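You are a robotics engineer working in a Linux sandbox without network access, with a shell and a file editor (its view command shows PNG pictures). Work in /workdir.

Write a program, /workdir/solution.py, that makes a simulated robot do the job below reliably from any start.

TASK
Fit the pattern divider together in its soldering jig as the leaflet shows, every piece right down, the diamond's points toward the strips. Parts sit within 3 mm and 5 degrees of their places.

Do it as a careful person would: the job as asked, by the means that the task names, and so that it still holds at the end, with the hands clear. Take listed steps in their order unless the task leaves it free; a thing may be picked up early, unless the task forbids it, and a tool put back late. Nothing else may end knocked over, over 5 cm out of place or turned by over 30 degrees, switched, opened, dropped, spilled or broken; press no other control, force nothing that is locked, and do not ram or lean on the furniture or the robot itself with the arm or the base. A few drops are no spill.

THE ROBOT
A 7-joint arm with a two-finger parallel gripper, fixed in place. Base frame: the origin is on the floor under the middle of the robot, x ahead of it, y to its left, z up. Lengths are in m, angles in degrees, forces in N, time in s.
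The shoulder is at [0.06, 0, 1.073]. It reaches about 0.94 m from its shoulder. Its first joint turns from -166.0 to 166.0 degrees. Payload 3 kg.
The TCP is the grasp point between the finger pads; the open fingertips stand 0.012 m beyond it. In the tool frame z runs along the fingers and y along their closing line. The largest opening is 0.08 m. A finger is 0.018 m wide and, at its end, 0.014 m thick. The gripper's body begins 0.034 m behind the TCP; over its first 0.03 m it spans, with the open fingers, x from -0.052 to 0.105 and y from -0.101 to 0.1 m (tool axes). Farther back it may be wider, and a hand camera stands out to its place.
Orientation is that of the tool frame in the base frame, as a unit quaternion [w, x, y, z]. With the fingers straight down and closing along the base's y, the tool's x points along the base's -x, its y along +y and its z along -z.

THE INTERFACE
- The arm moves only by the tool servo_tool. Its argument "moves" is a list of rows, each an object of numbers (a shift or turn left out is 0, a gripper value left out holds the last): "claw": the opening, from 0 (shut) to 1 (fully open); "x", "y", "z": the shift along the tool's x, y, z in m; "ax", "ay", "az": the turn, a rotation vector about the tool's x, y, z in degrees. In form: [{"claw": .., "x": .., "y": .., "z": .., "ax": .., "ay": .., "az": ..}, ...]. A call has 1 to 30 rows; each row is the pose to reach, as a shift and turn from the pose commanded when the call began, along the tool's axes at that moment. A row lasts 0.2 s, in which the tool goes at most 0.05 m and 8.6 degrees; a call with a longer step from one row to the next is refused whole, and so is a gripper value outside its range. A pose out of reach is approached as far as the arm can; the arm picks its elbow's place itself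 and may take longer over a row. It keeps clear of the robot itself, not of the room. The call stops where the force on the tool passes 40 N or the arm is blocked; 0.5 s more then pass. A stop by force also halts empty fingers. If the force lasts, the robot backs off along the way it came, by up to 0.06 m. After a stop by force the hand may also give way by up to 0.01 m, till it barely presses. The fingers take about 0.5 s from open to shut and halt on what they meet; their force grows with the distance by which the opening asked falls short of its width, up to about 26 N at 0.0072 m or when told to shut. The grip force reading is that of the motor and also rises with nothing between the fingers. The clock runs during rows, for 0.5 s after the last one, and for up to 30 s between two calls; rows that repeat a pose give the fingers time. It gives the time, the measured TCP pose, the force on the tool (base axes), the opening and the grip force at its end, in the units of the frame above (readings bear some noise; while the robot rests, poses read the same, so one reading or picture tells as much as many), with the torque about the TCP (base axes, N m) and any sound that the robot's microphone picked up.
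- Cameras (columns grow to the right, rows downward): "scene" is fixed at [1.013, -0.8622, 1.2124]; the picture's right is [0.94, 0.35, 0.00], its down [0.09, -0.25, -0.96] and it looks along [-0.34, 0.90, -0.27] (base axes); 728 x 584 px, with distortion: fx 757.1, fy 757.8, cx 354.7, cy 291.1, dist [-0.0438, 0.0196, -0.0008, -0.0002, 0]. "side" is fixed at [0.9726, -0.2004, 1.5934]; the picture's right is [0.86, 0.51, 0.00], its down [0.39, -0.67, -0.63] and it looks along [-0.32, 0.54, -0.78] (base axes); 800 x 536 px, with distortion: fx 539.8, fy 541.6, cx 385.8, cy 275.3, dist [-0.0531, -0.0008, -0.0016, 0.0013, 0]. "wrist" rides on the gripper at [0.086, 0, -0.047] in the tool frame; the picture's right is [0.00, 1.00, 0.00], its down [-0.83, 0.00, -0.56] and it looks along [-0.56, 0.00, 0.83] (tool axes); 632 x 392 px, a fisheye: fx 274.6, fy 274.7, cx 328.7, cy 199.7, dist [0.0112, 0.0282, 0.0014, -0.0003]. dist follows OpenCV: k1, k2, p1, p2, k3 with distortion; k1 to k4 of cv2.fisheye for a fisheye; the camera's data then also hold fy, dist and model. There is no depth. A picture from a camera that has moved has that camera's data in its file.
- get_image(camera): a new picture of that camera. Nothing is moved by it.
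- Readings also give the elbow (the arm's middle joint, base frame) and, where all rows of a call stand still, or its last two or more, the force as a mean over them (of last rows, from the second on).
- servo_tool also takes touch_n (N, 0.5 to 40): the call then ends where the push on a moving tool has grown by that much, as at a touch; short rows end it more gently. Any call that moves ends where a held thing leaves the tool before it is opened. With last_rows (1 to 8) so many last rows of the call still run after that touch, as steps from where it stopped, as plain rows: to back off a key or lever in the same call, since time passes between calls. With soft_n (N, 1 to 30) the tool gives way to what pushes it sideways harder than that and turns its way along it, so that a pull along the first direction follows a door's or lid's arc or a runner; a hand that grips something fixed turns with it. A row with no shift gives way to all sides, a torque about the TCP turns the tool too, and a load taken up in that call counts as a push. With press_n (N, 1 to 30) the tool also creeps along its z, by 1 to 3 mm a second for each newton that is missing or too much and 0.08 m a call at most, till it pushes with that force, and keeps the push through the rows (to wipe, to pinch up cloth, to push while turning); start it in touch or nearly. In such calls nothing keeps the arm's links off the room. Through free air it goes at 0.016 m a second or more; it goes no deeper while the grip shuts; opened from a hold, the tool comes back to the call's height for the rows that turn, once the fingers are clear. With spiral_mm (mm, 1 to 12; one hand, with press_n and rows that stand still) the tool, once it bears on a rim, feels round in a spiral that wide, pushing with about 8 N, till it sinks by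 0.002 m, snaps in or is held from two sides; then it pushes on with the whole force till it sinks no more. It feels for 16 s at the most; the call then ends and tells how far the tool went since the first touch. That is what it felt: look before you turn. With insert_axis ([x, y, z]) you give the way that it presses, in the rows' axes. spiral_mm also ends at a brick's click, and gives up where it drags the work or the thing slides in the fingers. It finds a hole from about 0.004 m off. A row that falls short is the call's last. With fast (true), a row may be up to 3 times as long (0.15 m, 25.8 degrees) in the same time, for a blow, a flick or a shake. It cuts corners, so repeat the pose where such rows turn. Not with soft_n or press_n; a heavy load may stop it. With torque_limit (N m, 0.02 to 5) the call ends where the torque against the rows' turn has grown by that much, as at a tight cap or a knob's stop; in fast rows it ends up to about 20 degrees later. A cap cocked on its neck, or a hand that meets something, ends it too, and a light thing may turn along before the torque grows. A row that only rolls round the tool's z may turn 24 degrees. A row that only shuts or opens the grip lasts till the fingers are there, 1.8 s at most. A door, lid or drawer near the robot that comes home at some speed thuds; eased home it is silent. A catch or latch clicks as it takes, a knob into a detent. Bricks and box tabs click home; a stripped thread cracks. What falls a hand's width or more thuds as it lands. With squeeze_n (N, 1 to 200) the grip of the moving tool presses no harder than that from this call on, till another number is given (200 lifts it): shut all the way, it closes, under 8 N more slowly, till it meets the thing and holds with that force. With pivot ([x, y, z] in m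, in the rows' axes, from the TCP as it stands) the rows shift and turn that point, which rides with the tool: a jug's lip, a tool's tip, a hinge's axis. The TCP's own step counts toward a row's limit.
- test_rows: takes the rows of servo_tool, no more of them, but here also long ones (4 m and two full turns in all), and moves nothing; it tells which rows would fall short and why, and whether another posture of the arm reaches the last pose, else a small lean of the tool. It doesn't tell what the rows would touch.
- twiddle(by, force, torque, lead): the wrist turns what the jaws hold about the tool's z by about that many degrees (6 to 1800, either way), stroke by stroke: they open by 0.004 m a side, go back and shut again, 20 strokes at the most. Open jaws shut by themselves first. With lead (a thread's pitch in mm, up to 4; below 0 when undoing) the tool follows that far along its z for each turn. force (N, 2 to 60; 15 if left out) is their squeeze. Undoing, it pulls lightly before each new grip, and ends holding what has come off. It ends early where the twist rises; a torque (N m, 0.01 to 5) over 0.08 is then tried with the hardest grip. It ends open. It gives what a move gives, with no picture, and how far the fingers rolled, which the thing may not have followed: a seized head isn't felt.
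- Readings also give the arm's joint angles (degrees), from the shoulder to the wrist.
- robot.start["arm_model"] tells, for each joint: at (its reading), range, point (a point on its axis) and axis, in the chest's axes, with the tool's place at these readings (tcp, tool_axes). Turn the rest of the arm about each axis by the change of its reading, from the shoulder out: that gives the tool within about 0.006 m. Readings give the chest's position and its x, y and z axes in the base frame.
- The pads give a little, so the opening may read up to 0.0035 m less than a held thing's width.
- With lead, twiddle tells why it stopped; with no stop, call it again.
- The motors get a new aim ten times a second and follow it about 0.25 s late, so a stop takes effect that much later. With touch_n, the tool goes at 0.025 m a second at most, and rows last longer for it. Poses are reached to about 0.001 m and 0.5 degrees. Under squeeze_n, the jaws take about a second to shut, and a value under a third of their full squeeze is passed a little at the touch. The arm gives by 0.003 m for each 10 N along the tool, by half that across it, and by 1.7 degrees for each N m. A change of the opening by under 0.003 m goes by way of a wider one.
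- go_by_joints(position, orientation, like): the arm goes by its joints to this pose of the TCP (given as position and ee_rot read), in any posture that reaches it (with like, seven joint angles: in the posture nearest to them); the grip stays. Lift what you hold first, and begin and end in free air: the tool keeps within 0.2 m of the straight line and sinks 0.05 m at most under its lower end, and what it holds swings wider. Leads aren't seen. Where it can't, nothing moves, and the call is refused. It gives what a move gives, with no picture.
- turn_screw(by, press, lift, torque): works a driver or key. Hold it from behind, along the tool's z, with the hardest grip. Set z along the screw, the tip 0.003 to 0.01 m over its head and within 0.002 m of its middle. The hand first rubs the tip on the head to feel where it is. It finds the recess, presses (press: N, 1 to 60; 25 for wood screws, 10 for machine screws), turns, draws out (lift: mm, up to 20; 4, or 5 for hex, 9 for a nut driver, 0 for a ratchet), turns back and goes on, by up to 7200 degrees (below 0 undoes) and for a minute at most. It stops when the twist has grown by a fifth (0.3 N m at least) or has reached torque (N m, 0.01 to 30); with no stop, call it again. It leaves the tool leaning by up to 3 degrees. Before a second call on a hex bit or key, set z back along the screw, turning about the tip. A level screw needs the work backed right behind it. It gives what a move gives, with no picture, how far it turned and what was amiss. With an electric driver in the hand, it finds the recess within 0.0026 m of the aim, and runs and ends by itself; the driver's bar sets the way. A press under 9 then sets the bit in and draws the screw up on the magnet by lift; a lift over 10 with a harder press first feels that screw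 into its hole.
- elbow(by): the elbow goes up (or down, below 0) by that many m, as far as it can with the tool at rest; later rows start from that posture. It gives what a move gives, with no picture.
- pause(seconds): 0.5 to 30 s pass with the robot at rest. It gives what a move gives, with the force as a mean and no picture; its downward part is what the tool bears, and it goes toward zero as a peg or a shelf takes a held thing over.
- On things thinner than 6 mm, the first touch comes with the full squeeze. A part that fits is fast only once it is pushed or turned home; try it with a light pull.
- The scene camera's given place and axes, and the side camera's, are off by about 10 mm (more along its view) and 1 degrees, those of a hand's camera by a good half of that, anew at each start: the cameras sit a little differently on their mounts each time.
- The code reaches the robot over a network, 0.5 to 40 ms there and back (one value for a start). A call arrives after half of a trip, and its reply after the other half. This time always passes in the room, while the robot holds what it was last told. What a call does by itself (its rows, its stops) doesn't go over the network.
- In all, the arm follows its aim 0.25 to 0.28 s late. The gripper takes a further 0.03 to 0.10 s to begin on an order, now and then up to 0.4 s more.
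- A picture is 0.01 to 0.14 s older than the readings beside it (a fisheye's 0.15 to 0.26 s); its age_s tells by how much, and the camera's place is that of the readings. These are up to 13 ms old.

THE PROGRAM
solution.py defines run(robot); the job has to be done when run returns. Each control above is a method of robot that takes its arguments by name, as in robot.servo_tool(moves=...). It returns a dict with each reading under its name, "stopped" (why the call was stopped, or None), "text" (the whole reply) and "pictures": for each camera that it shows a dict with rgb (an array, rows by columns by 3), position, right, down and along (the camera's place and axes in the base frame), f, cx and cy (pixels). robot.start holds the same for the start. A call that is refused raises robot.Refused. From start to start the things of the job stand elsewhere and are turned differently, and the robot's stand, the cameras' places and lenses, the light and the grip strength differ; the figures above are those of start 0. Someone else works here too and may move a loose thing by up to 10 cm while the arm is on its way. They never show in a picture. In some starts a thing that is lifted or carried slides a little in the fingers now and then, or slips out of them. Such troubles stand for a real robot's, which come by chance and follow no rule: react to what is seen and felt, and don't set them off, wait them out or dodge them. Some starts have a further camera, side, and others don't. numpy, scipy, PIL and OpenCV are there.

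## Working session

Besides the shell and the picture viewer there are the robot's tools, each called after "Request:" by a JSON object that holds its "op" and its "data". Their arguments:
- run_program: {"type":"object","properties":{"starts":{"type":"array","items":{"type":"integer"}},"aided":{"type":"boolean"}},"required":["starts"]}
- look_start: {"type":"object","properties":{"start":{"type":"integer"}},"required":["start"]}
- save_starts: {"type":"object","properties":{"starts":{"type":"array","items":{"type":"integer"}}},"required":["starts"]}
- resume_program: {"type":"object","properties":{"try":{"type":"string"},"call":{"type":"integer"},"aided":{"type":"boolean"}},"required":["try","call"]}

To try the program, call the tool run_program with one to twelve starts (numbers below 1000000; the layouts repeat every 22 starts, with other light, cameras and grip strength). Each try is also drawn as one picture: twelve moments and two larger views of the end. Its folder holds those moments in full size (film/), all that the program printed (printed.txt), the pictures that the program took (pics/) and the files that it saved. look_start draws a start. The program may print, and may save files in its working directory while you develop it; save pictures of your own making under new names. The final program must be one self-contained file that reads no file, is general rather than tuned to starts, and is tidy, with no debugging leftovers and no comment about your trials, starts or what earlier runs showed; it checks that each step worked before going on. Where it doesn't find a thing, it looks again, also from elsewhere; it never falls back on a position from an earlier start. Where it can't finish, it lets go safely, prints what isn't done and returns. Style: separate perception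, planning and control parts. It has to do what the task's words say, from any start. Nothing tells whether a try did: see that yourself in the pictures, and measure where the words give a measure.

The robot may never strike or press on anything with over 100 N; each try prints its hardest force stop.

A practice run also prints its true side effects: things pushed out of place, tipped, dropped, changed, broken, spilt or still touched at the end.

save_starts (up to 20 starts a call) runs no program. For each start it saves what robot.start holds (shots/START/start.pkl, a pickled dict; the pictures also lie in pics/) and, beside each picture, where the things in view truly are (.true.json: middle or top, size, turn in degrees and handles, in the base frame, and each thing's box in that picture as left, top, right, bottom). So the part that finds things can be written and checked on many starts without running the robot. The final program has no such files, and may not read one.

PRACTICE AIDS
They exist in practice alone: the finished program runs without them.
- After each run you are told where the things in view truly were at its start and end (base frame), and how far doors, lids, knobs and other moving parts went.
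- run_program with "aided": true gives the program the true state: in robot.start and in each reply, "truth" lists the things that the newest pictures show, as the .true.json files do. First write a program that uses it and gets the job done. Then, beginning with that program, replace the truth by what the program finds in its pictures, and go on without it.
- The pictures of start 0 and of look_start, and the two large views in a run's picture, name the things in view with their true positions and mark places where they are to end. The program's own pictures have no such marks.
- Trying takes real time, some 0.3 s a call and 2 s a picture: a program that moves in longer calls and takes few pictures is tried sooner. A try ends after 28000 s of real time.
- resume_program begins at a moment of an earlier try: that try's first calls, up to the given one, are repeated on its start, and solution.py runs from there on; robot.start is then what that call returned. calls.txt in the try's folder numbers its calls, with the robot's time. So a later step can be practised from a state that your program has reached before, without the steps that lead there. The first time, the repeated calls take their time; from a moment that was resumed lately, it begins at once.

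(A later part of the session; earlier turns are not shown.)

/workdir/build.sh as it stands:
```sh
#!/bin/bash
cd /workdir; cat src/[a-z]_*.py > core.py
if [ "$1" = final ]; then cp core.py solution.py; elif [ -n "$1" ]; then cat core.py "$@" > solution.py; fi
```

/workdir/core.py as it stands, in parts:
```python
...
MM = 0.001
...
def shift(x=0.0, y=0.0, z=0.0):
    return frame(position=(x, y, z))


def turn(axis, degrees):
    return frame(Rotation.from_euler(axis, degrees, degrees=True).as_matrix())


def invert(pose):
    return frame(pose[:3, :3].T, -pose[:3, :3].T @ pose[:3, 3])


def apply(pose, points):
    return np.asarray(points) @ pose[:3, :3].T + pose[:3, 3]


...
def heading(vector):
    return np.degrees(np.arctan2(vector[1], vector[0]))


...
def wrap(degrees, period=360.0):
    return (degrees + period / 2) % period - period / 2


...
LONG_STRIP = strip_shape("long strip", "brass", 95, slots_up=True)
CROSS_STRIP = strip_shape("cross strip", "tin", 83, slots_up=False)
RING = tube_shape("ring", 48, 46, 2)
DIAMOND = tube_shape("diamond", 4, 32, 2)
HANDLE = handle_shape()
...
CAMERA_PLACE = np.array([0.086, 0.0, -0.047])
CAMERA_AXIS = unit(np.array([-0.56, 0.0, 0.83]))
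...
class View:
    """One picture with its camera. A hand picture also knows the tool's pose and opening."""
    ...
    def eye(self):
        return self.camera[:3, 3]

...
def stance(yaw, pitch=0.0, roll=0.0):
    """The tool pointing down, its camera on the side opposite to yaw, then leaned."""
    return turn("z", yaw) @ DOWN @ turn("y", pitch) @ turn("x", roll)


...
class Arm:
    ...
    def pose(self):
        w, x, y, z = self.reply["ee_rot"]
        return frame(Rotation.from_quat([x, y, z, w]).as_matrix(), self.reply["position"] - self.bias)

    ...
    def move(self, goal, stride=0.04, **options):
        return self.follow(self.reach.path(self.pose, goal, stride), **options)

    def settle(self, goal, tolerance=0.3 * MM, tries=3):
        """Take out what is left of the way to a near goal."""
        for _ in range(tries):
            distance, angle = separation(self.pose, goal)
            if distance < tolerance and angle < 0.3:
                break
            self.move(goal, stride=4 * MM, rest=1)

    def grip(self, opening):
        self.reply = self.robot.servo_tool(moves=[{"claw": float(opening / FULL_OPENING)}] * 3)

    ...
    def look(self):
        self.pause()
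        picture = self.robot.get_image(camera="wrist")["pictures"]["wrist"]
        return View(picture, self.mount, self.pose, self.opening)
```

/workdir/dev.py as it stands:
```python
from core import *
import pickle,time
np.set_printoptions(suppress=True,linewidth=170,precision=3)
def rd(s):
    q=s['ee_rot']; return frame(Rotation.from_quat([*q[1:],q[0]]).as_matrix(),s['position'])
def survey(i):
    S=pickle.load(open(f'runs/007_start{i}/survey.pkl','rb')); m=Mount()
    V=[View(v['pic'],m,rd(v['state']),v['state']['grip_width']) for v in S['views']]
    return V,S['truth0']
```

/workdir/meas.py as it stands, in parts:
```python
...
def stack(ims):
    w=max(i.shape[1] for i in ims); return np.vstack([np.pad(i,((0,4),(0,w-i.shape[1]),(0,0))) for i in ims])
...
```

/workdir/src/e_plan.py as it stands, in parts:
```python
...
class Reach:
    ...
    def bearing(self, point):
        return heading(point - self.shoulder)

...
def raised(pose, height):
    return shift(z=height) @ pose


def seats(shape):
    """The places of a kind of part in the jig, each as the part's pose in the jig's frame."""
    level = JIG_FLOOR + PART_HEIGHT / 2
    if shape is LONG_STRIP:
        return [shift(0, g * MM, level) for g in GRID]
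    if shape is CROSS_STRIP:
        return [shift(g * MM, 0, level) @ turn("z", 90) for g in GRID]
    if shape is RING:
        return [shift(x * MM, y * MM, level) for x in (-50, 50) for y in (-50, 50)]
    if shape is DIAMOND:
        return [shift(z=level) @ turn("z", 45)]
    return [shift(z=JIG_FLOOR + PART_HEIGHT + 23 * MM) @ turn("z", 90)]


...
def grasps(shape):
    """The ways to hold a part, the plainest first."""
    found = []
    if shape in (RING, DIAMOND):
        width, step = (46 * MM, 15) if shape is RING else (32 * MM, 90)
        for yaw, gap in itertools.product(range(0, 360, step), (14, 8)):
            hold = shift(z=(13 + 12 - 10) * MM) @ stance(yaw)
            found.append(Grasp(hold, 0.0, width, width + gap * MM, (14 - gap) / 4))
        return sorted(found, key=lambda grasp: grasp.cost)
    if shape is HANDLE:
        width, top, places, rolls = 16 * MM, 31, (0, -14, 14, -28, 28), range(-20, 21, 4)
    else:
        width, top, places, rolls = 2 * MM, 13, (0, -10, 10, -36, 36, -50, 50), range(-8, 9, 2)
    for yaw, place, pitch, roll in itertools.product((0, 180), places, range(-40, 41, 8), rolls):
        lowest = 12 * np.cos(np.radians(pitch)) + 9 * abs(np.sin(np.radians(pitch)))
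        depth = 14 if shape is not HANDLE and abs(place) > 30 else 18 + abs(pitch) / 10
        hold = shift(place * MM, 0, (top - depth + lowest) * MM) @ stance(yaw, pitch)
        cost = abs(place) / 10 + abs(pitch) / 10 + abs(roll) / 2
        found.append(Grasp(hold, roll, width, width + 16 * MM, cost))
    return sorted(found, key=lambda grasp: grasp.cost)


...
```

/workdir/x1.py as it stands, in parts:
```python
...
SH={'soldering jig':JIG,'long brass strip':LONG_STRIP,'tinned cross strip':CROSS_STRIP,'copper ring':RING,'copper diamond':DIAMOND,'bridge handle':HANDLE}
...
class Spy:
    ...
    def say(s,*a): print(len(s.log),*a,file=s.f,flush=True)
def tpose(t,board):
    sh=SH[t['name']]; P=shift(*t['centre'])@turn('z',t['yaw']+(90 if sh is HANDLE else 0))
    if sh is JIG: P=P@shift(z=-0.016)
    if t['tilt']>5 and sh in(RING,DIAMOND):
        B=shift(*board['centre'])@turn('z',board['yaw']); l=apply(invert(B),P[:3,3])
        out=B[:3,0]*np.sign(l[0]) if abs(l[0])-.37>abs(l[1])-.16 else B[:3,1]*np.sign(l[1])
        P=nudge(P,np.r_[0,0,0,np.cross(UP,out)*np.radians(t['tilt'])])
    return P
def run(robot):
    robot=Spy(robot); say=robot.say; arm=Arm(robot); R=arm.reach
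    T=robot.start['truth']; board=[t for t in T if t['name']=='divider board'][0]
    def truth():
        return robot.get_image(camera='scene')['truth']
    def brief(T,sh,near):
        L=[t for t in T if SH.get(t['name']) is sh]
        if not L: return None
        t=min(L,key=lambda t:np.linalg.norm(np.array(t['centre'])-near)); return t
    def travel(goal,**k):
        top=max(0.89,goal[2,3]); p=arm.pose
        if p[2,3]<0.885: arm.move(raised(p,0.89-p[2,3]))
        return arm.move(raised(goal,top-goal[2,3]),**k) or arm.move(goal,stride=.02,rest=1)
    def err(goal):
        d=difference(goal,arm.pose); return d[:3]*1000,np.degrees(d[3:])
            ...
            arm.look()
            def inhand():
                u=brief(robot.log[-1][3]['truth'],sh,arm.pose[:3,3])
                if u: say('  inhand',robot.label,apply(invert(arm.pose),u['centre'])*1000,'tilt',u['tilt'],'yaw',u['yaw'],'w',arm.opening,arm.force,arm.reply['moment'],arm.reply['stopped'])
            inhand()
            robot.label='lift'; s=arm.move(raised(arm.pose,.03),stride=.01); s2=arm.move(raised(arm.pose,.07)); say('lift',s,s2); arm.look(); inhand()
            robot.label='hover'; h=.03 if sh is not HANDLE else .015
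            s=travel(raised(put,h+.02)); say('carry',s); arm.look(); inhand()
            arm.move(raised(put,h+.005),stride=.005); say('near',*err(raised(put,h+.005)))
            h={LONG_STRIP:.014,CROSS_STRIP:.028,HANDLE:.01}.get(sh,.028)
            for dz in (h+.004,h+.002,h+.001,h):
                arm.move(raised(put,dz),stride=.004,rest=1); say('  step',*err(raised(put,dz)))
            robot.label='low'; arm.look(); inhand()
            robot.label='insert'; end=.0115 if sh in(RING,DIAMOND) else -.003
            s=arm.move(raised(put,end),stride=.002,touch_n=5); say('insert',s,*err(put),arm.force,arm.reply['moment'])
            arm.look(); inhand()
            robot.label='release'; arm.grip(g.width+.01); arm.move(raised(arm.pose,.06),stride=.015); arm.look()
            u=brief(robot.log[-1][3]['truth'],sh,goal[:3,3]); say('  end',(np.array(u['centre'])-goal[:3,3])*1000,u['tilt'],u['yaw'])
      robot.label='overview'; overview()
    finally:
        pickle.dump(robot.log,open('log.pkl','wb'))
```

```bash
cd /workdir && cat > t2.py <<'E'
from dev import *
np.set_printoptions(precision=2)
out,am=pickle.load(open('runs/009_start0/out.pkl','rb'))
P0=rd(out['line'][0][1]); R=stance(70)[:3,:3]
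last=None
for i,(c,s) in enumerate(out['line']):
    p=(np.array(s['position'])-[.6,.38,.86])*1000
    if last is None or np.abs(p-last).max()>.25: print(i,R@c,p,s['ee_rot'])
    last=p
A=np.array([(np.array(s['position'])-[.6,.38,.86])*1000 for L in out.values() for c,s in L])
for k in range(3): print(np.round(np.sort(A[:,k])[::2],1).tolist())
E
python t2.py; python - <<'E'
import pickle
L=pickle.load(open('/workdir/runs/008_start0/log.pkl','rb'))
print(L[26][3]['text']); print(L[32][3]['text'])
E
```

```text
0 [0. 0. 0.] [ 0.4 -1.2  1.6] [-0.001, -0.573, 0.82, -0.001]
1 [-0.09 -0.23 -0.  ] [-0.7 -1.7  0.9] [-0.001, -0.573, 0.82, -0.001]
2 [-0.17 -0.47 -0.  ] [-0.2 -1.4  0. ] [-0.001, -0.573, 0.82, -0.001]
3 [-0.26 -0.7  -0.  ] [-0.4 -0.5  0.2] [-0.001, -0.573, 0.82, -0.001]
6 [-0.51 -1.41 -0.  ] [-0.3 -1.6  0.1] [-0.001, -0.573, 0.82, -0.001]
11 [-0.94 -2.58 -0.  ] [-1.1 -2.9  0.4] [-0.001, -0.573, 0.82, -0.001]
12 [-1.03 -2.82 -0.  ] [-1.2 -1.6  0.3] [-0.001, -0.573, 0.82, -0.001]
15 [-1.11 -3.05 -0.  ] [-1.1 -2.9  1.4] [-0.001, -0.573, 0.82, -0.001]
16 [-1.03 -2.82 -0.  ] [-1.4 -2.9  0.8] [0.0, -0.573, 0.82, -0.001]
17 [-0.94 -2.58 -0.  ] [-1.9 -1.9  0.7] [-0.001, -0.573, 0.82, -0.001]
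18 [-0.86 -2.35 -0.  ] [-1.2 -1.5 -0.5] [-0.001, -0.573, 0.82, -0.001]
20 [-0.68 -1.88 -0.  ] [-1.  -1.5  1. ] [-0.001, -0.573, 0.82, -0.001]
21 [-0.6  -1.64 -0.  ] [-1.  -1.4 -0.2] [-0.001, -0.573, 0.82, -0.001]
23 [-0.43 -1.17 -0.  ] [-0.7 -0.8  0. ] [-0.001, -0.573, 0.82, -0.001]
26 [-0.17 -0.47 -0.  ] [ 0.4 -0.3 -0.1] [-0.001, -0.573, 0.82, -0.001]
30 [-0.47  0.17  0.  ] [0.2 0.5 1.3] [-0.001, -0.573, 0.82, -0.001]
31 [-0.7   0.26  0.  ] [-1.1  0.1  0.1] [-0.001, -0.573, 0.82, -0.001]
35 [-1.64  0.6   0.  ] [-2.1 -0.3  0.3] [-0.001, -0.573, 0.82, -0.001]
36 [-1.88  0.68  0.  ] [-2.4  0.7  0.4] [-0.001, -0.573, 0.82, -0.001]
39 [-2.58  0.94  0.  ] [-2.3  0.8 -1.1] [-0.001, -0.573, 0.82, -0.001]
41 [-3.05  1.11  0.  ] [-2.5  1.9  0.5] [-0.001, -0.573, 0.82, -0.001]
46 [-2.35  0.86  0.  ] [-2.2  0.6  0.3] [-0.001, -0.573, 0.819, -0.001]
47 [-2.11  0.77  0.  ] [-1.6  2.1  0.2] [-0.001, -0.573, 0.82, -0.001]
48 [-1.88  0.68  0.  ] [-1.2  1.1  0.2] [-0.001, -0.573, 0.82, -0.001]
50 [-1.41  0.51  0.  ] [-0.9 -0.1  1.5] [0.0, -0.573, 0.82, 0.0]
52 [-0.94  0.34  0.  ] [-1.   0.   0.2] [-0.001, -0.573, 0.82, -0.001]
54 [-0.47  0.17  0.  ] [-0.5 -0.7  0.2] [-0.001, -0.573, 0.82, -0.001]
56 [0. 0. 0.] [ 0.5 -0.3  0.4] [-0.001, -0.573, 0.82, -0.001]
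57 [ 0.    0.   -0.25] [ 0.4 -0.4 -1. ] [-0.001, -0.573, 0.82, -0.001]
59 [ 0.    0.   -0.75] [ 0.5 -0.7 -1.9] [-0.001, -0.573, 0.82, -0.001]
63 [ 0.    0.   -1.75] [-0.8  0.1 -2. ] [-0.001, -0.573, 0.82, -0.001]
64 [ 0.  0. -2.] [-0.7  0.1 -1.7] [-0.001, -0.573, 0.82, -0.001]
66 [ 0.   0.  -2.5] [ 0.7 -0.2 -1.8] [-0.001, -0.573, 0.82, -0.001]
68 [ 0.  0. -3.] [-0.9  0.4 -1.6] [-0.001, -0.573, 0.82, -0.001]
69 [ 0.    0.   -3.25] [ 0.   0.7 -2.7] [-0.001, -0.573, 0.82, -0.001]
70 [ 0.   0.  -3.5] [ 0.7 -0.2 -2.5] [-0.001, -0.573, 0.82, -0.001]
72 [ 0.  0. -3.] [ 0.1  0.9 -2.6] [-0.001, -0.573, 0.82, -0.001]
74 [ 0.   0.  -2.5] [-1.2  0.5 -2.5] [-0.001, -0.573, 0.82, -0.001]
75 [ 0.    0.   -2.25] [-1.1  0.5 -2. ] [-0.001, -0.573, 0.82, -0.001]
76 [ 0.  0. -2.] [-1.   0.3 -1.5] [-0.001, -0.573, 0.82, -0.001]
77 [ 0.    0.   -1.75] [ 0.5 -0.2 -0.6] [0.0, -0.573, 0.82, 0.0]
78 [ 0.   0.  -1.5] [ 0.   0.8 -0.5] [-0.001, -0.573, 0.82, -0.001]
79 [ 0.    0.   -1.25] [ 1.3  0.2 -0.6] [-0.001, -0.573, 0.82, -0.001]
81 [ 0.    0.   -0.75] [ 0.5 -0.1 -0.4] [-0.001, -0.573, 0.82, -0.001]
83 [ 0.    0.   -0.25] [ 0.4 -0.2  0.6] [-0.001, -0.573, 0.82, -0.001]
[-4.2, -3.6, -3.0, -2.5, -2.5, -2.5, -2.5, -2.4, -2.4, -2.4, -2.3, -2.2, -2.1, -2.0, -1.9, -1.9, -1.8, -1.7, -1.6, -1.4, -1.4, -1.3, -1.3, -1.2, -1.2, -1.2, -1.2, -1.2, -1.1, -1.1, -1.1, -1.1, -1.1, -1.0, -1.0, -1.0, -1.0, -1.0, -0.9, -0.9, -0.8, -0.7, -0.7, -0.7, -0.6, -0.5, -0.5, -0.5, -0.5, -0.5, -0.4, -0.3, -0.2, -0.2, -0.2, -0.1, 0.0, 0.0, 0.1, 0.1, 0.2, 0.2, 0.2, 0.2, 0.3, 0.3, 0.3, 0.4, 0.4, 0.4, 0.4, 0.4, 0.4, 0.5, 0.5, 0.5, 0.5, 0.6, 0.7, 0.7, 0.9, 1.2, 1.2, 1.3, 1.5, 1.6, 1.8, 2.0, 2.1, 2.5, 3.1, 3.2]
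[-4.2, -3.3, -2.9, -2.9, -2.7, -2.5, -2.4, -2.3, -2.3, -2.1, -1.9, -1.7, -1.7, -1.7, -1.7, -1.6, -1.6, -1.6, -1.5, -1.5, -1.4, -1.4, -1.3, -1.3, -1.2, -1.0, -0.9, -0.9, -0.9, -0.9, -0.8, -0.7, -0.7, -0.7, -0.7, -0.7, -0.6, -0.5, -0.5, -0.4, -0.4, -0.3, -0.3, -0.3, -0.2, -0.2, -0.2, -0.2, -0.2, -0.2, -0.1, -0.1, -0.1, 0.0, 0.1, 0.1, 0.1, 0.2, 0.2, 0.3, 0.4, 0.4, 0.5, 0.5, 0.6, 0.7, 0.7, 0.8, 0.8, 0.9, 0.9, 1.1, 1.1, 1.2, 1.4, 1.4, 1.5, 1.5, 1.6, 1.8, 1.8, 1.9, 2.0, 2.1, 2.2, 2.4, 3.1, 3.1, 3.2, 3.3, 3.6, 4.0]
[-3.6, -3.3, -3.2, -2.9, -2.9, -2.7, -2.6, -2.5, -2.5, -2.5, -2.3, -2.1, -2.0, -2.0, -2.0, -1.9, -1.8, -1.8, -1.8, -1.7, -1.7, -1.7, -1.6, -1.6, -1.5, -1.4, -1.3, -1.1, -1.0, -1.0, -0.9, -0.8, -0.8, -0.6, -0.6, -0.6, -0.5, -0.5, -0.4, -0.4, -0.4, -0.3, -0.1, 0.0, 0.0, 0.0, 0.0, 0.1, 0.1, 0.1, 0.2, 0.2, 0.2, 0.2, 0.2, 0.3, 0.3, 0.3, 0.3, 0.3, 0.3, 0.3, 0.4, 0.4, 0.4, 0.4, 0.4, 0.6, 0.6, 0.8, 0.9, 0.9, 1.0, 1.1, 1.2, 1.3, 1.4, 1.6, 1.7, 1.9, 2.1, 2.3, 2.3, 2.4, 2.5, 2.5, 2.6, 2.8, 3.0, 3.0, 3.1, 4.1]
time_s: 29.1
position: [0.6665, 0.4488, 0.8051]
ee_rot: [-0.001, 0.928, -0.373, 0.0]
ft_force: [-0.7, -0.3, -0.3]
moment: [-0.02, -0.01, 0.01]
grip_width: 0.0017
gripper_force: 26.2
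joint angles: [20.3, 60.0, 24.2, 69.3, -25.4, 55.7, -88.2]
elbow: [0.3429, 0.1412, 1.167]
joints allow a turn about the tool's z of: [230.0, -130.0]
chest position: [-0.0001, 0.0001, 1.0729]
chest axes: [[1.0, 0.0, 0.0], [0.0, 1.0, 0.0], [0.0, 0.0, 1.0]]
time_s: 35.1
position: [0.666, 0.4491, 0.7921]
ee_rot: [0.002, 0.927, -0.375, -0.003]
ft_force: [-0.9, -1.3, -1.0]
moment: [-0.04, 0.03, -0.09]
grip_width: 0.0017
gripper_force: 26.2
joint angles: [20.7, 61.6, 23.9, 68.1, -25.4, 55.6, -88.3]
elbow: [0.3442, 0.1431, 1.1575]
joints allow a turn about the tool's z of: [230.0, -130.0]
chest position: [-0.0001, 0.0001, 1.0729]
chest axes: [[1.0, 0.0, 0.0], [0.0, 1.0, 0.0], [0.0, 0.0, 1.0]]
stopped in row 8: the force on the tool changed by as much as was asked; the commanded pose now lies on the row's line, as far along as the tool got
```

```bash
cd /workdir && cat > t3.py <<'E'
from dev import *
np.set_printoptions(precision=2)
for st in (0,3):
    L=pickle.load(open(f'runs/008_start{st}/log.pkl','rb'))
    A=[];b=[];Rs=[]
    for i,(lab,n,k,o) in enumerate(L):
        if n=='get_image':
            T=rd(L[i-1][3]); v=View(o['pictures']['wrist'])
            A.append(np.c_[T[:3,:3],np.eye(3)]); b.append(v.reported[:3,3]-T[:3,3]); Rs.append(T[:3,:3].T@v.reported[:3,:3])
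    A=np.concatenate(A); b=np.concatenate(b); x=np.linalg.lstsq(A,b,rcond=None)[0]; r=(A@x-b).reshape(-1,3)*1000
    M=Rotation.from_matrix(Rs); mean=M.mean()
    print(x*1000,r.std(0),np.abs(r).max(0)); print(np.round(mean.as_matrix(),4).tolist(),(M*mean.inv()).as_rotvec(degrees=True).std(0))
print({k:v for k,v in o['pictures']['wrist'].items() if k!='rgb'})
E
python t3.py
```

```text
[ 85.8    0.02 -47.28  -0.53  -0.85   0.11] [0.16 0.17 0.15] [0.43 0.47 0.35]
[[-0.001, -0.8263, -0.5632], [1.0, -0.0002, -0.0015], [0.0011, -0.5632, 0.8263]] [0.06 0.07 0.04]
[ 85.81   0.04 -47.44   1.26   0.14  -0.04] [0.16 0.16 0.16] [0.47 0.42 0.43]
[[-0.0004, -0.8265, -0.5629], [1.0, 0.0004, -0.0012], [0.0012, -0.5629, 0.8265]] [0.05 0.07 0.05]
{'position': array([0.5 , 0.34, 1.09]), 'right': array([-0.61,  0.79, -0.  ]), 'down': array([0.76, 0.59, 0.28]), 'along': array([ 0.22,  0.17, -0.96]), 'f': 274.6, 'cx': 328.7, 'cy': 199.7, 'fy': 274.7, 'dist': array([ 0.01,  0.03,  0.  , -0.  ]), 'model': 'fisheye', 'age_s': 0.225}
```

```bash
cd /workdir && cat > t2.py <<'E'
from dev import *
np.set_printoptions(precision=2)
out,am=pickle.load(open('runs/009_start0/out.pkl','rb'))
A=np.array([(np.array(s['position'])-[.6,.38,.86])*1000 for L in out.values() for c,s in L])
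U=[]
for p in A:
    if not U or np.linalg.norm(np.array(U)-p,axis=1).min()>.3: U.append(p)
U=np.array(U); print(len(A),len(U))
t=np.arange(-2,2,.03); K=np.stack(np.meshgrid(t,t,t[t>=0]),-1).reshape(-1,3)
K=K[np.linalg.norm(K,axis=1)>.3]
S=np.concatenate([np.abs(np.exp(2j*np.pi*K[i:i+50000]@U.T).mean(1)) for i in range(0,len(K),50000)])
found=[]
for i in np.argsort(-S)[:3000]:
    if all(min(np.linalg.norm(K[i]-f),np.linalg.norm(K[i]+f))>.2 for f in found):
        found.append(K[i]); print(K[i],1/np.linalg.norm(K[i]),S[i])
        if len(found)>6: break
E
python t2.py
```

```text
183 119
[0.4  1.3  0.19] 0.7281446157264194 0.3295890283116094
[ 1.75 -1.76  1.51] 0.34421011711599386 0.3204607282737071
[0.37 1.21 0.01] 0.790297796850781 0.29825901905338414
[1.42 1.09 1.42] 0.4376503826772298 0.2958937130534887
[0.73 1.18 1.54] 0.48241674793228617 0.2957914493615016
[-0.08 -0.62  0.34] 1.4052485682983573 0.295453075623688
[-0.14 -0.02  1.96] 0.508881141892132 0.29436044306927933
```

```bash
cd /workdir && grep -E "==|inhand|end|no grasp" runs/008_start3/log.txt | cut -c1-90 | awk '{$1=""; print}' | grep -vE "inhand (lift|low)" | cut -c1-80 | head -80
```

```text
 == long strip [0.424, 0.593, 0.762] 0 cost 0.57 hold [0. 0. 7.] pitch 0 roll 0 
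 inhand grip [ 0. -0.4 7.2] tilt 0 yaw -45.0 w 0.0019 [-0.1 -0. -0.1] [0.0, 0.0,
 inhand hover [ 0.1 -0.1 7.2] tilt 1 yaw -45.0 w 0.0019 [-0. -0.1 -0.7] [-0.02, 
 inhand insert [-0. 0.2 6.9] tilt 0 yaw -45.0 w 0.0019 [-0.5 -0.3 0.2] [-0.02, 0
 end [0. 0. 0.] 0 -45.0
 == long strip [0.453, 0.623, 0.762] 0 cost 0.57 hold [0. 0. 7.] pitch 0 roll 0 
 inhand grip [-0.2 0.1 7.5] tilt 1 yaw -45.0 w 0.0017 [-0.4 0.1 0.4] [-0.02, -0.
 inhand hover [-0.1 -0.4 7.3] tilt 0 yaw -45.0 w 0.0017 [ 0.1 -0.1 -0.6] [-0.02,
 inhand insert [ 0.3 -0.3 7.5] tilt 0 yaw -45.0 w 0.0017 [-0.3 0.4 0.2] [-0.08, 
 end [-0.3 -0.3 0. ] 6 -45.0
 == long strip [0.483, 0.653, 0.762] 0 cost 0.57 hold [0. 0. 7.] pitch 0 roll 0 
 inhand grip [-0.8 0.3 7.2] tilt 0 yaw -45.0 w 0.0015 [ 0. -0.1 0.3] [0.06, 0.03
 inhand hover [-0.9 -0.6 6.5] tilt 1 yaw -45.0 w 0.0015 [ 0.1 0. -0.8] [0.0, -0.
 inhand insert [-1.2 -0.1 7. ] tilt 0 yaw -45.0 w 0.0015 [ 0. -0.4 0.1] [0.03, 0
 end [ 0.3 -0.7 0. ] 0 -45.0
 == long strip [0.513, 0.682, 0.762] 0 cost 7.5 hold [10. 0. 7.3] pitch 8 roll 8
 inhand grip [-9.8 -0.3 9.2] tilt 8 yaw -45.0 w 0.0016 [-2.4 -3.1 0.1] [-0.07, 0
 inhand hover [-9.7 0.5 8.7] tilt 0 yaw -45.0 w 0.0016 [-0.1 -0.1 -0.6] [-0.03, 
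 inhand insert [-9.9 -0.1 9.5] tilt 0 yaw -45.0 w 0.0016 [ 0.8 0.7 -1.3] [-0.02,
 end [-0. 1. 0.] 0 -45.0
 == cross strip [0.753, 0.35, 0.762] 0 cost 7.59 hold [-50. 0. 13.6] pitch 24 ro
 inhand grip [-39.9 -0. 32.6] tilt 0 yaw 45.0 w 0.0017 [ 0.4 0. -0.1] [0.02, 0.0
 inhand hover [-41. -0. 32.3] tilt 0 yaw 45.0 w 0.0017 [ 0.3 -0. -0.7] [-0.02, 0
 inhand insert [-40.6 0. 32.9] tilt 0 yaw 45.0 w 0.0017 [-0.1 -0.1 -0.9] [-0.05,
 end [ 0. -0. 0.] 0 45.0
 == cross strip [0.783, 0.321, 0.762] 0 cost 0.96 hold [0. 0. 7.3] pitch 8 roll 
 inhand grip [ 1.3 -0.3 7.9] tilt 0 yaw 45.0 w 0.0017 [ 1.1 -1.5 0.2] [0.0, 0.01
 inhand hover [ 1.8 -0. 7.5] tilt 0 yaw 45.0 w 0.0017 [ 0.1 -0.2 -0.3] [0.02, -0
 inhand insert [1.3 0.2 7.7] tilt 0 yaw 45.0 w 0.0017 [-0.1 0.2 0.1] [-0.02, 0.0
 end [-0.3 0.3 0. ] 0 45.0
 == cross strip [0.813, 0.291, 0.762] 0 cost 6.25 hold [-10. 0. 7.] pitch 0 roll
 inhand grip [-10.7 -0.1 6.6] tilt 8 yaw 45.0 w 0.0017 [-3.6 2.3 0.3] [0.09, 0.0
 inhand hover [-9.6 0.2 6. ] tilt 0 yaw 45.0 w 0.0016 [ 0.2 0.1 -0.5] [0.0, 0.0,
 inhand insert [-10.2 0.3 6.6] tilt 0 yaw 45.0 w 0.0016 [0.1 0.4 0.2] [-0.06, 0.
 end [ 0.3 -0.3 0. ] 0 45.0
 no grasp {'name': 'tinned cross strip', 'centre': [0.843, 0.261, 0.762], 'size'
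 == ring [0.404, 0.45, 0.762] 0 cost 0.05 hold [ 0. 0. 15.] pitch 0 roll 0.0 spa
 inhand grip [ 0.1 -0.3 14.8] tilt 0 yaw 31.0 w 0.044 [-0.2 -0. -0.1] [-0.02, 0.
 inhand hover [ 0.1 0. 15.1] tilt 0 yaw 31.0 w 0.044 [ 0.2 -0. -0.4] [-0.01, 0.0
 inhand insert [-0.1 -0.1 14.5] tilt 0 yaw 31.0 w 0.044 [-0. -0.1 -0.5] [-0.03, 
 end [-0.3 0. 0. ] 0 31.0
 == ring [0.627, 0.174, 0.762] 0 cost 0.04 hold [ 0. 0. 15.] pitch 0 roll 0.0 sp
 inhand grip [ 0.4 -0. 15.4] tilt 0 yaw -38.0 w 0.0455 [ 0.1 0.1 -0. ] [0.0, 0.0
 inhand hover [ 0. -0.1 15.5] tilt 0 yaw -15.0 w 0.0455 [-0.2 -0. -0.8] [0.01, 0
 inhand insert [ 0.3 0.4 15.3] tilt 0 yaw -15.0 w 0.0455 [ 0.2 0.2 -0.6] [0.02, 
 end [0. 0.3 0. ] 0 -15.0
 == ring [0.379, 0.536, 0.762] 0 cost 0.02 hold [ 0. 0. 15.] pitch 0 roll 0.0 sp
 inhand grip [ 0.6 -0.3 15. ] tilt 0 yaw 118.0 w 0.045 [-0.1 -0.2 0.1] [0.02, -0
 inhand hover [ 0.7 0.3 15.5] tilt 0 yaw 90.0 w 0.045 [ 0.2 0.1 -0.6] [0.0, 0.0,
 inhand insert [ 0.9 0.2 15.6] tilt 0 yaw 90.0 w 0.045 [-0. -0.1 -0.6] [0.03, 0.
 end [-2. -0.3 0. ] 0 90.0
 == ring [0.32, 0.606, 0.762] 0 cost 0.04 hold [ 0. 0. 15.] pitch 0 roll 0.0 spa
 inhand grip [ 0.7 -0.3 14.9] tilt 0 yaw -11.0 w 0.0439 [-0.1 0.2 -0. ] [0.03, 0
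 inhand hover [ 0.8 0.5 14.7] tilt 0 yaw -45.0 w 0.0439 [-0. 0.1 -0.7] [-0.02, -
 inhand insert [ 0.7 -0.4 14.6] tilt 1 yaw -45.0 w 0.0439 [ 0. 0.1 -0.5] [0.0, -
 end [0.3 0. 0. ] 0 -45.0
 == diamond [0.714, 0.122, 0.762] 0 cost 0.29 hold [ 0. 0. 15.] pitch 0 roll 0.0
 inhand grip [ 1.2 0.1 15.2] tilt 0 yaw -14.0 w 0.0315 [-0.2 0. 0. ] [-0.05, -0.
 inhand hover [ 0.8 -0. 15. ] tilt 1 yaw 0.0 w 0.0315 [-0. 0. -0.6] [0.03, -0.03
 inhand insert [ 0.7 -0.4 15.4] tilt 1 yaw 0.0 w 0.0315 [ 0.1 -0.4 0.3] [-0.03, 
 end [ 3. -4. 12.] 45 10.0
 == handle [0.832, 0.175, 0.78] 0 cost 0.18 hold [ 0. 0. 25.] pitch 0 roll 0 spa
 inhand grip [ 0.5 0.1 25.4] tilt 0 yaw -33.0 w 0.0181 [-0.4 0.1 0.5] [-0.04, 0.
 inhand hover [-0.2 0.1 25.1] tilt 1 yaw -45.0 w 0.0181 [-0.1 -0.1 -0.9] [-0.01,
 inhand insert [ 0.5 -0.1 25.4] tilt 0 yaw -45.0 w 0.0181 [-0. 0.3 2.9] [0.26, -
 end [ 0. 0. -1.] 0 -45.0
```

```bash
cd /workdir && python - <<'E'
import re
s=open('src/e_plan.py').read()
s=s.replace('''    for yaw, place, pitch, roll in itertools.product((0, 180), places, range(-40, 41, 8), rolls):
        lowest = 12 * np.cos(np.radians(pitch)) + 9 * abs(np.sin(np.radians(pitch)))
        depth = 14 if shape is not HANDLE and abs(place) > 30 else 18 + abs(pitch) / 10
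        hold = shift(place * MM, 0, (top - depth + lowest) * MM) @ stance(yaw, pitch)
        cost = abs(place) / 10 + abs(pitch) / 10 + abs(roll) / 2
''','''    for yaw, place, pitch, roll, depth in itertools.product((0, 180), places, range(-40, 41, 8), rolls, (19, 12)):
        lowest = 12 * np.cos(np.radians(pitch)) + 9 * abs(np.sin(np.radians(pitch)))
        hold = shift(place * MM, 0, (top - depth + lowest) * MM) @ stance(yaw, pitch)
        cost = abs(place) / 10 + abs(pitch) / 10 + abs(roll) / 2 + (19 - depth) / 7
''').replace('16 * MM, 31,','18 * MM, 31,').replace('PART_HEIGHT + 23 * MM','PART_HEIGHT + 22 * MM')
open('src/e_plan.py','w').write(s)
s=open('x1.py').read()
s=s.replace("board=[t for t in T if t['name']=='divider board'][0]","""b=np.mean([t['centre'] for t in T if 'brass' in t['name']],0); board=dict(centre=[b[0]+.1325,b[1]-.2205,.75],yaw=-45)""")
s=s.replace("""    if t['tilt']>5 and""","""    if sh is HANDLE and 1<t['tilt']<6:
        B=shift(*board['centre'])@turn('z',board['yaw']); e=[np.abs(apply(invert(B)@P,(s*.075,0,0))[:2])-(.37,.16) for s in(1,-1)]
        P=P@turn('y',t['tilt']*(1 if e[0].max()>e[1].max() else -1))
    if t['tilt']>5 and""")
s=s.replace("""            obs=np""","""            for u in T:
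                if u['name'] in SH and prev and min(np.linalg.norm(np.array(u['centre'])-w['centre']) for w in prev if w['name']==u['name'])>.004 and np.abs(apply(invert(J),u['centre'])[:2]).max()>.11: say('MOVED',u)
            prev[:]=T
            across=heading(P[:3,1]) if sh not in(RING,DIAMOND) else R.bearing(P[:3,3])
            if abs(wrap(across-R.bearing(P[:3,3])))>90: across+=180
            S=stance(across,0); S[:3,3]=P[:3,3]-S[:3,:3]@(CAMERA_PLACE+CAMERA_AXIS*.2)
            robot.label='find'; travel(S); arm.look()
            u=brief(robot.log[-1][3]['truth'],sh,P[:3,3])
            if u and np.linalg.norm(np.array(u['centre'])-t['centre'])>.003: say('MOVED at find',t,u); t.update(u); P=tpose(t,board)
            obs=np""")
s=s.replace("    try:\n      for sh","    prev=list(T)\n    try:\n      for sh")
a=s.index("            arm.move(raised(put,h+.005)"); b=s.index("            robot.label='release'")
s=s[:a]+"""            u=brief(robot.log[-1][3]['truth'],sh,arm.pose[:3,3]); off=apply(invert(arm.pose),u['centre'])-invert(g.hold)[:3,3]
            if np.linalg.norm(off)>.02 or arm.opening<g.width-.004 or arm.opening<.0008:
                say('LOST',u); arm.grip(.08); continue
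            if np.linalg.norm(off)>.0012: say('OFF',off*1000); put=put@shift(*-off)
            h={LONG_STRIP:.014,CROSS_STRIP:.028,HANDLE:.011}.get(sh,.028)
            arm.move(raised(put,h+.003),stride=.008,rest=1); arm.settle(raised(put,h),.6*MM)
            robot.label='low'; arm.look(); inhand()
            robot.label='insert'; end=.0115 if sh in(RING,DIAMOND) else -.003
            for k,(dx,dy) in enumerate([(0,0),(0,0),(1,0),(-1,0),(0,1),(0,-1),(1,1),(-1,-1),(1,-1),(-1,1)]):
                aim=shift(dx*MM,dy*MM)@put
                if k: arm.move(raised(aim,h),stride=.004); arm.settle(raised(aim,h),.5*MM,2)
                s=arm.move(raised(aim,end),stride=.002,touch_n=4); say('insert',k,bool(s),*err(put),arm.force,arm.reply['moment'])
                if arm.pose[2,3]-put[2,3]<h-.008: break
            arm.look(); inhand()
"""+s[b:]
s=s.replace("robot.label='release'; arm.grip(g.width+.01)","robot.label='release'; arm.grip(g.width+.008)")
open('x1.py','w').write(s)
E
./build.sh x1.py && python -c "import solution"
```

```text
(no output)
```

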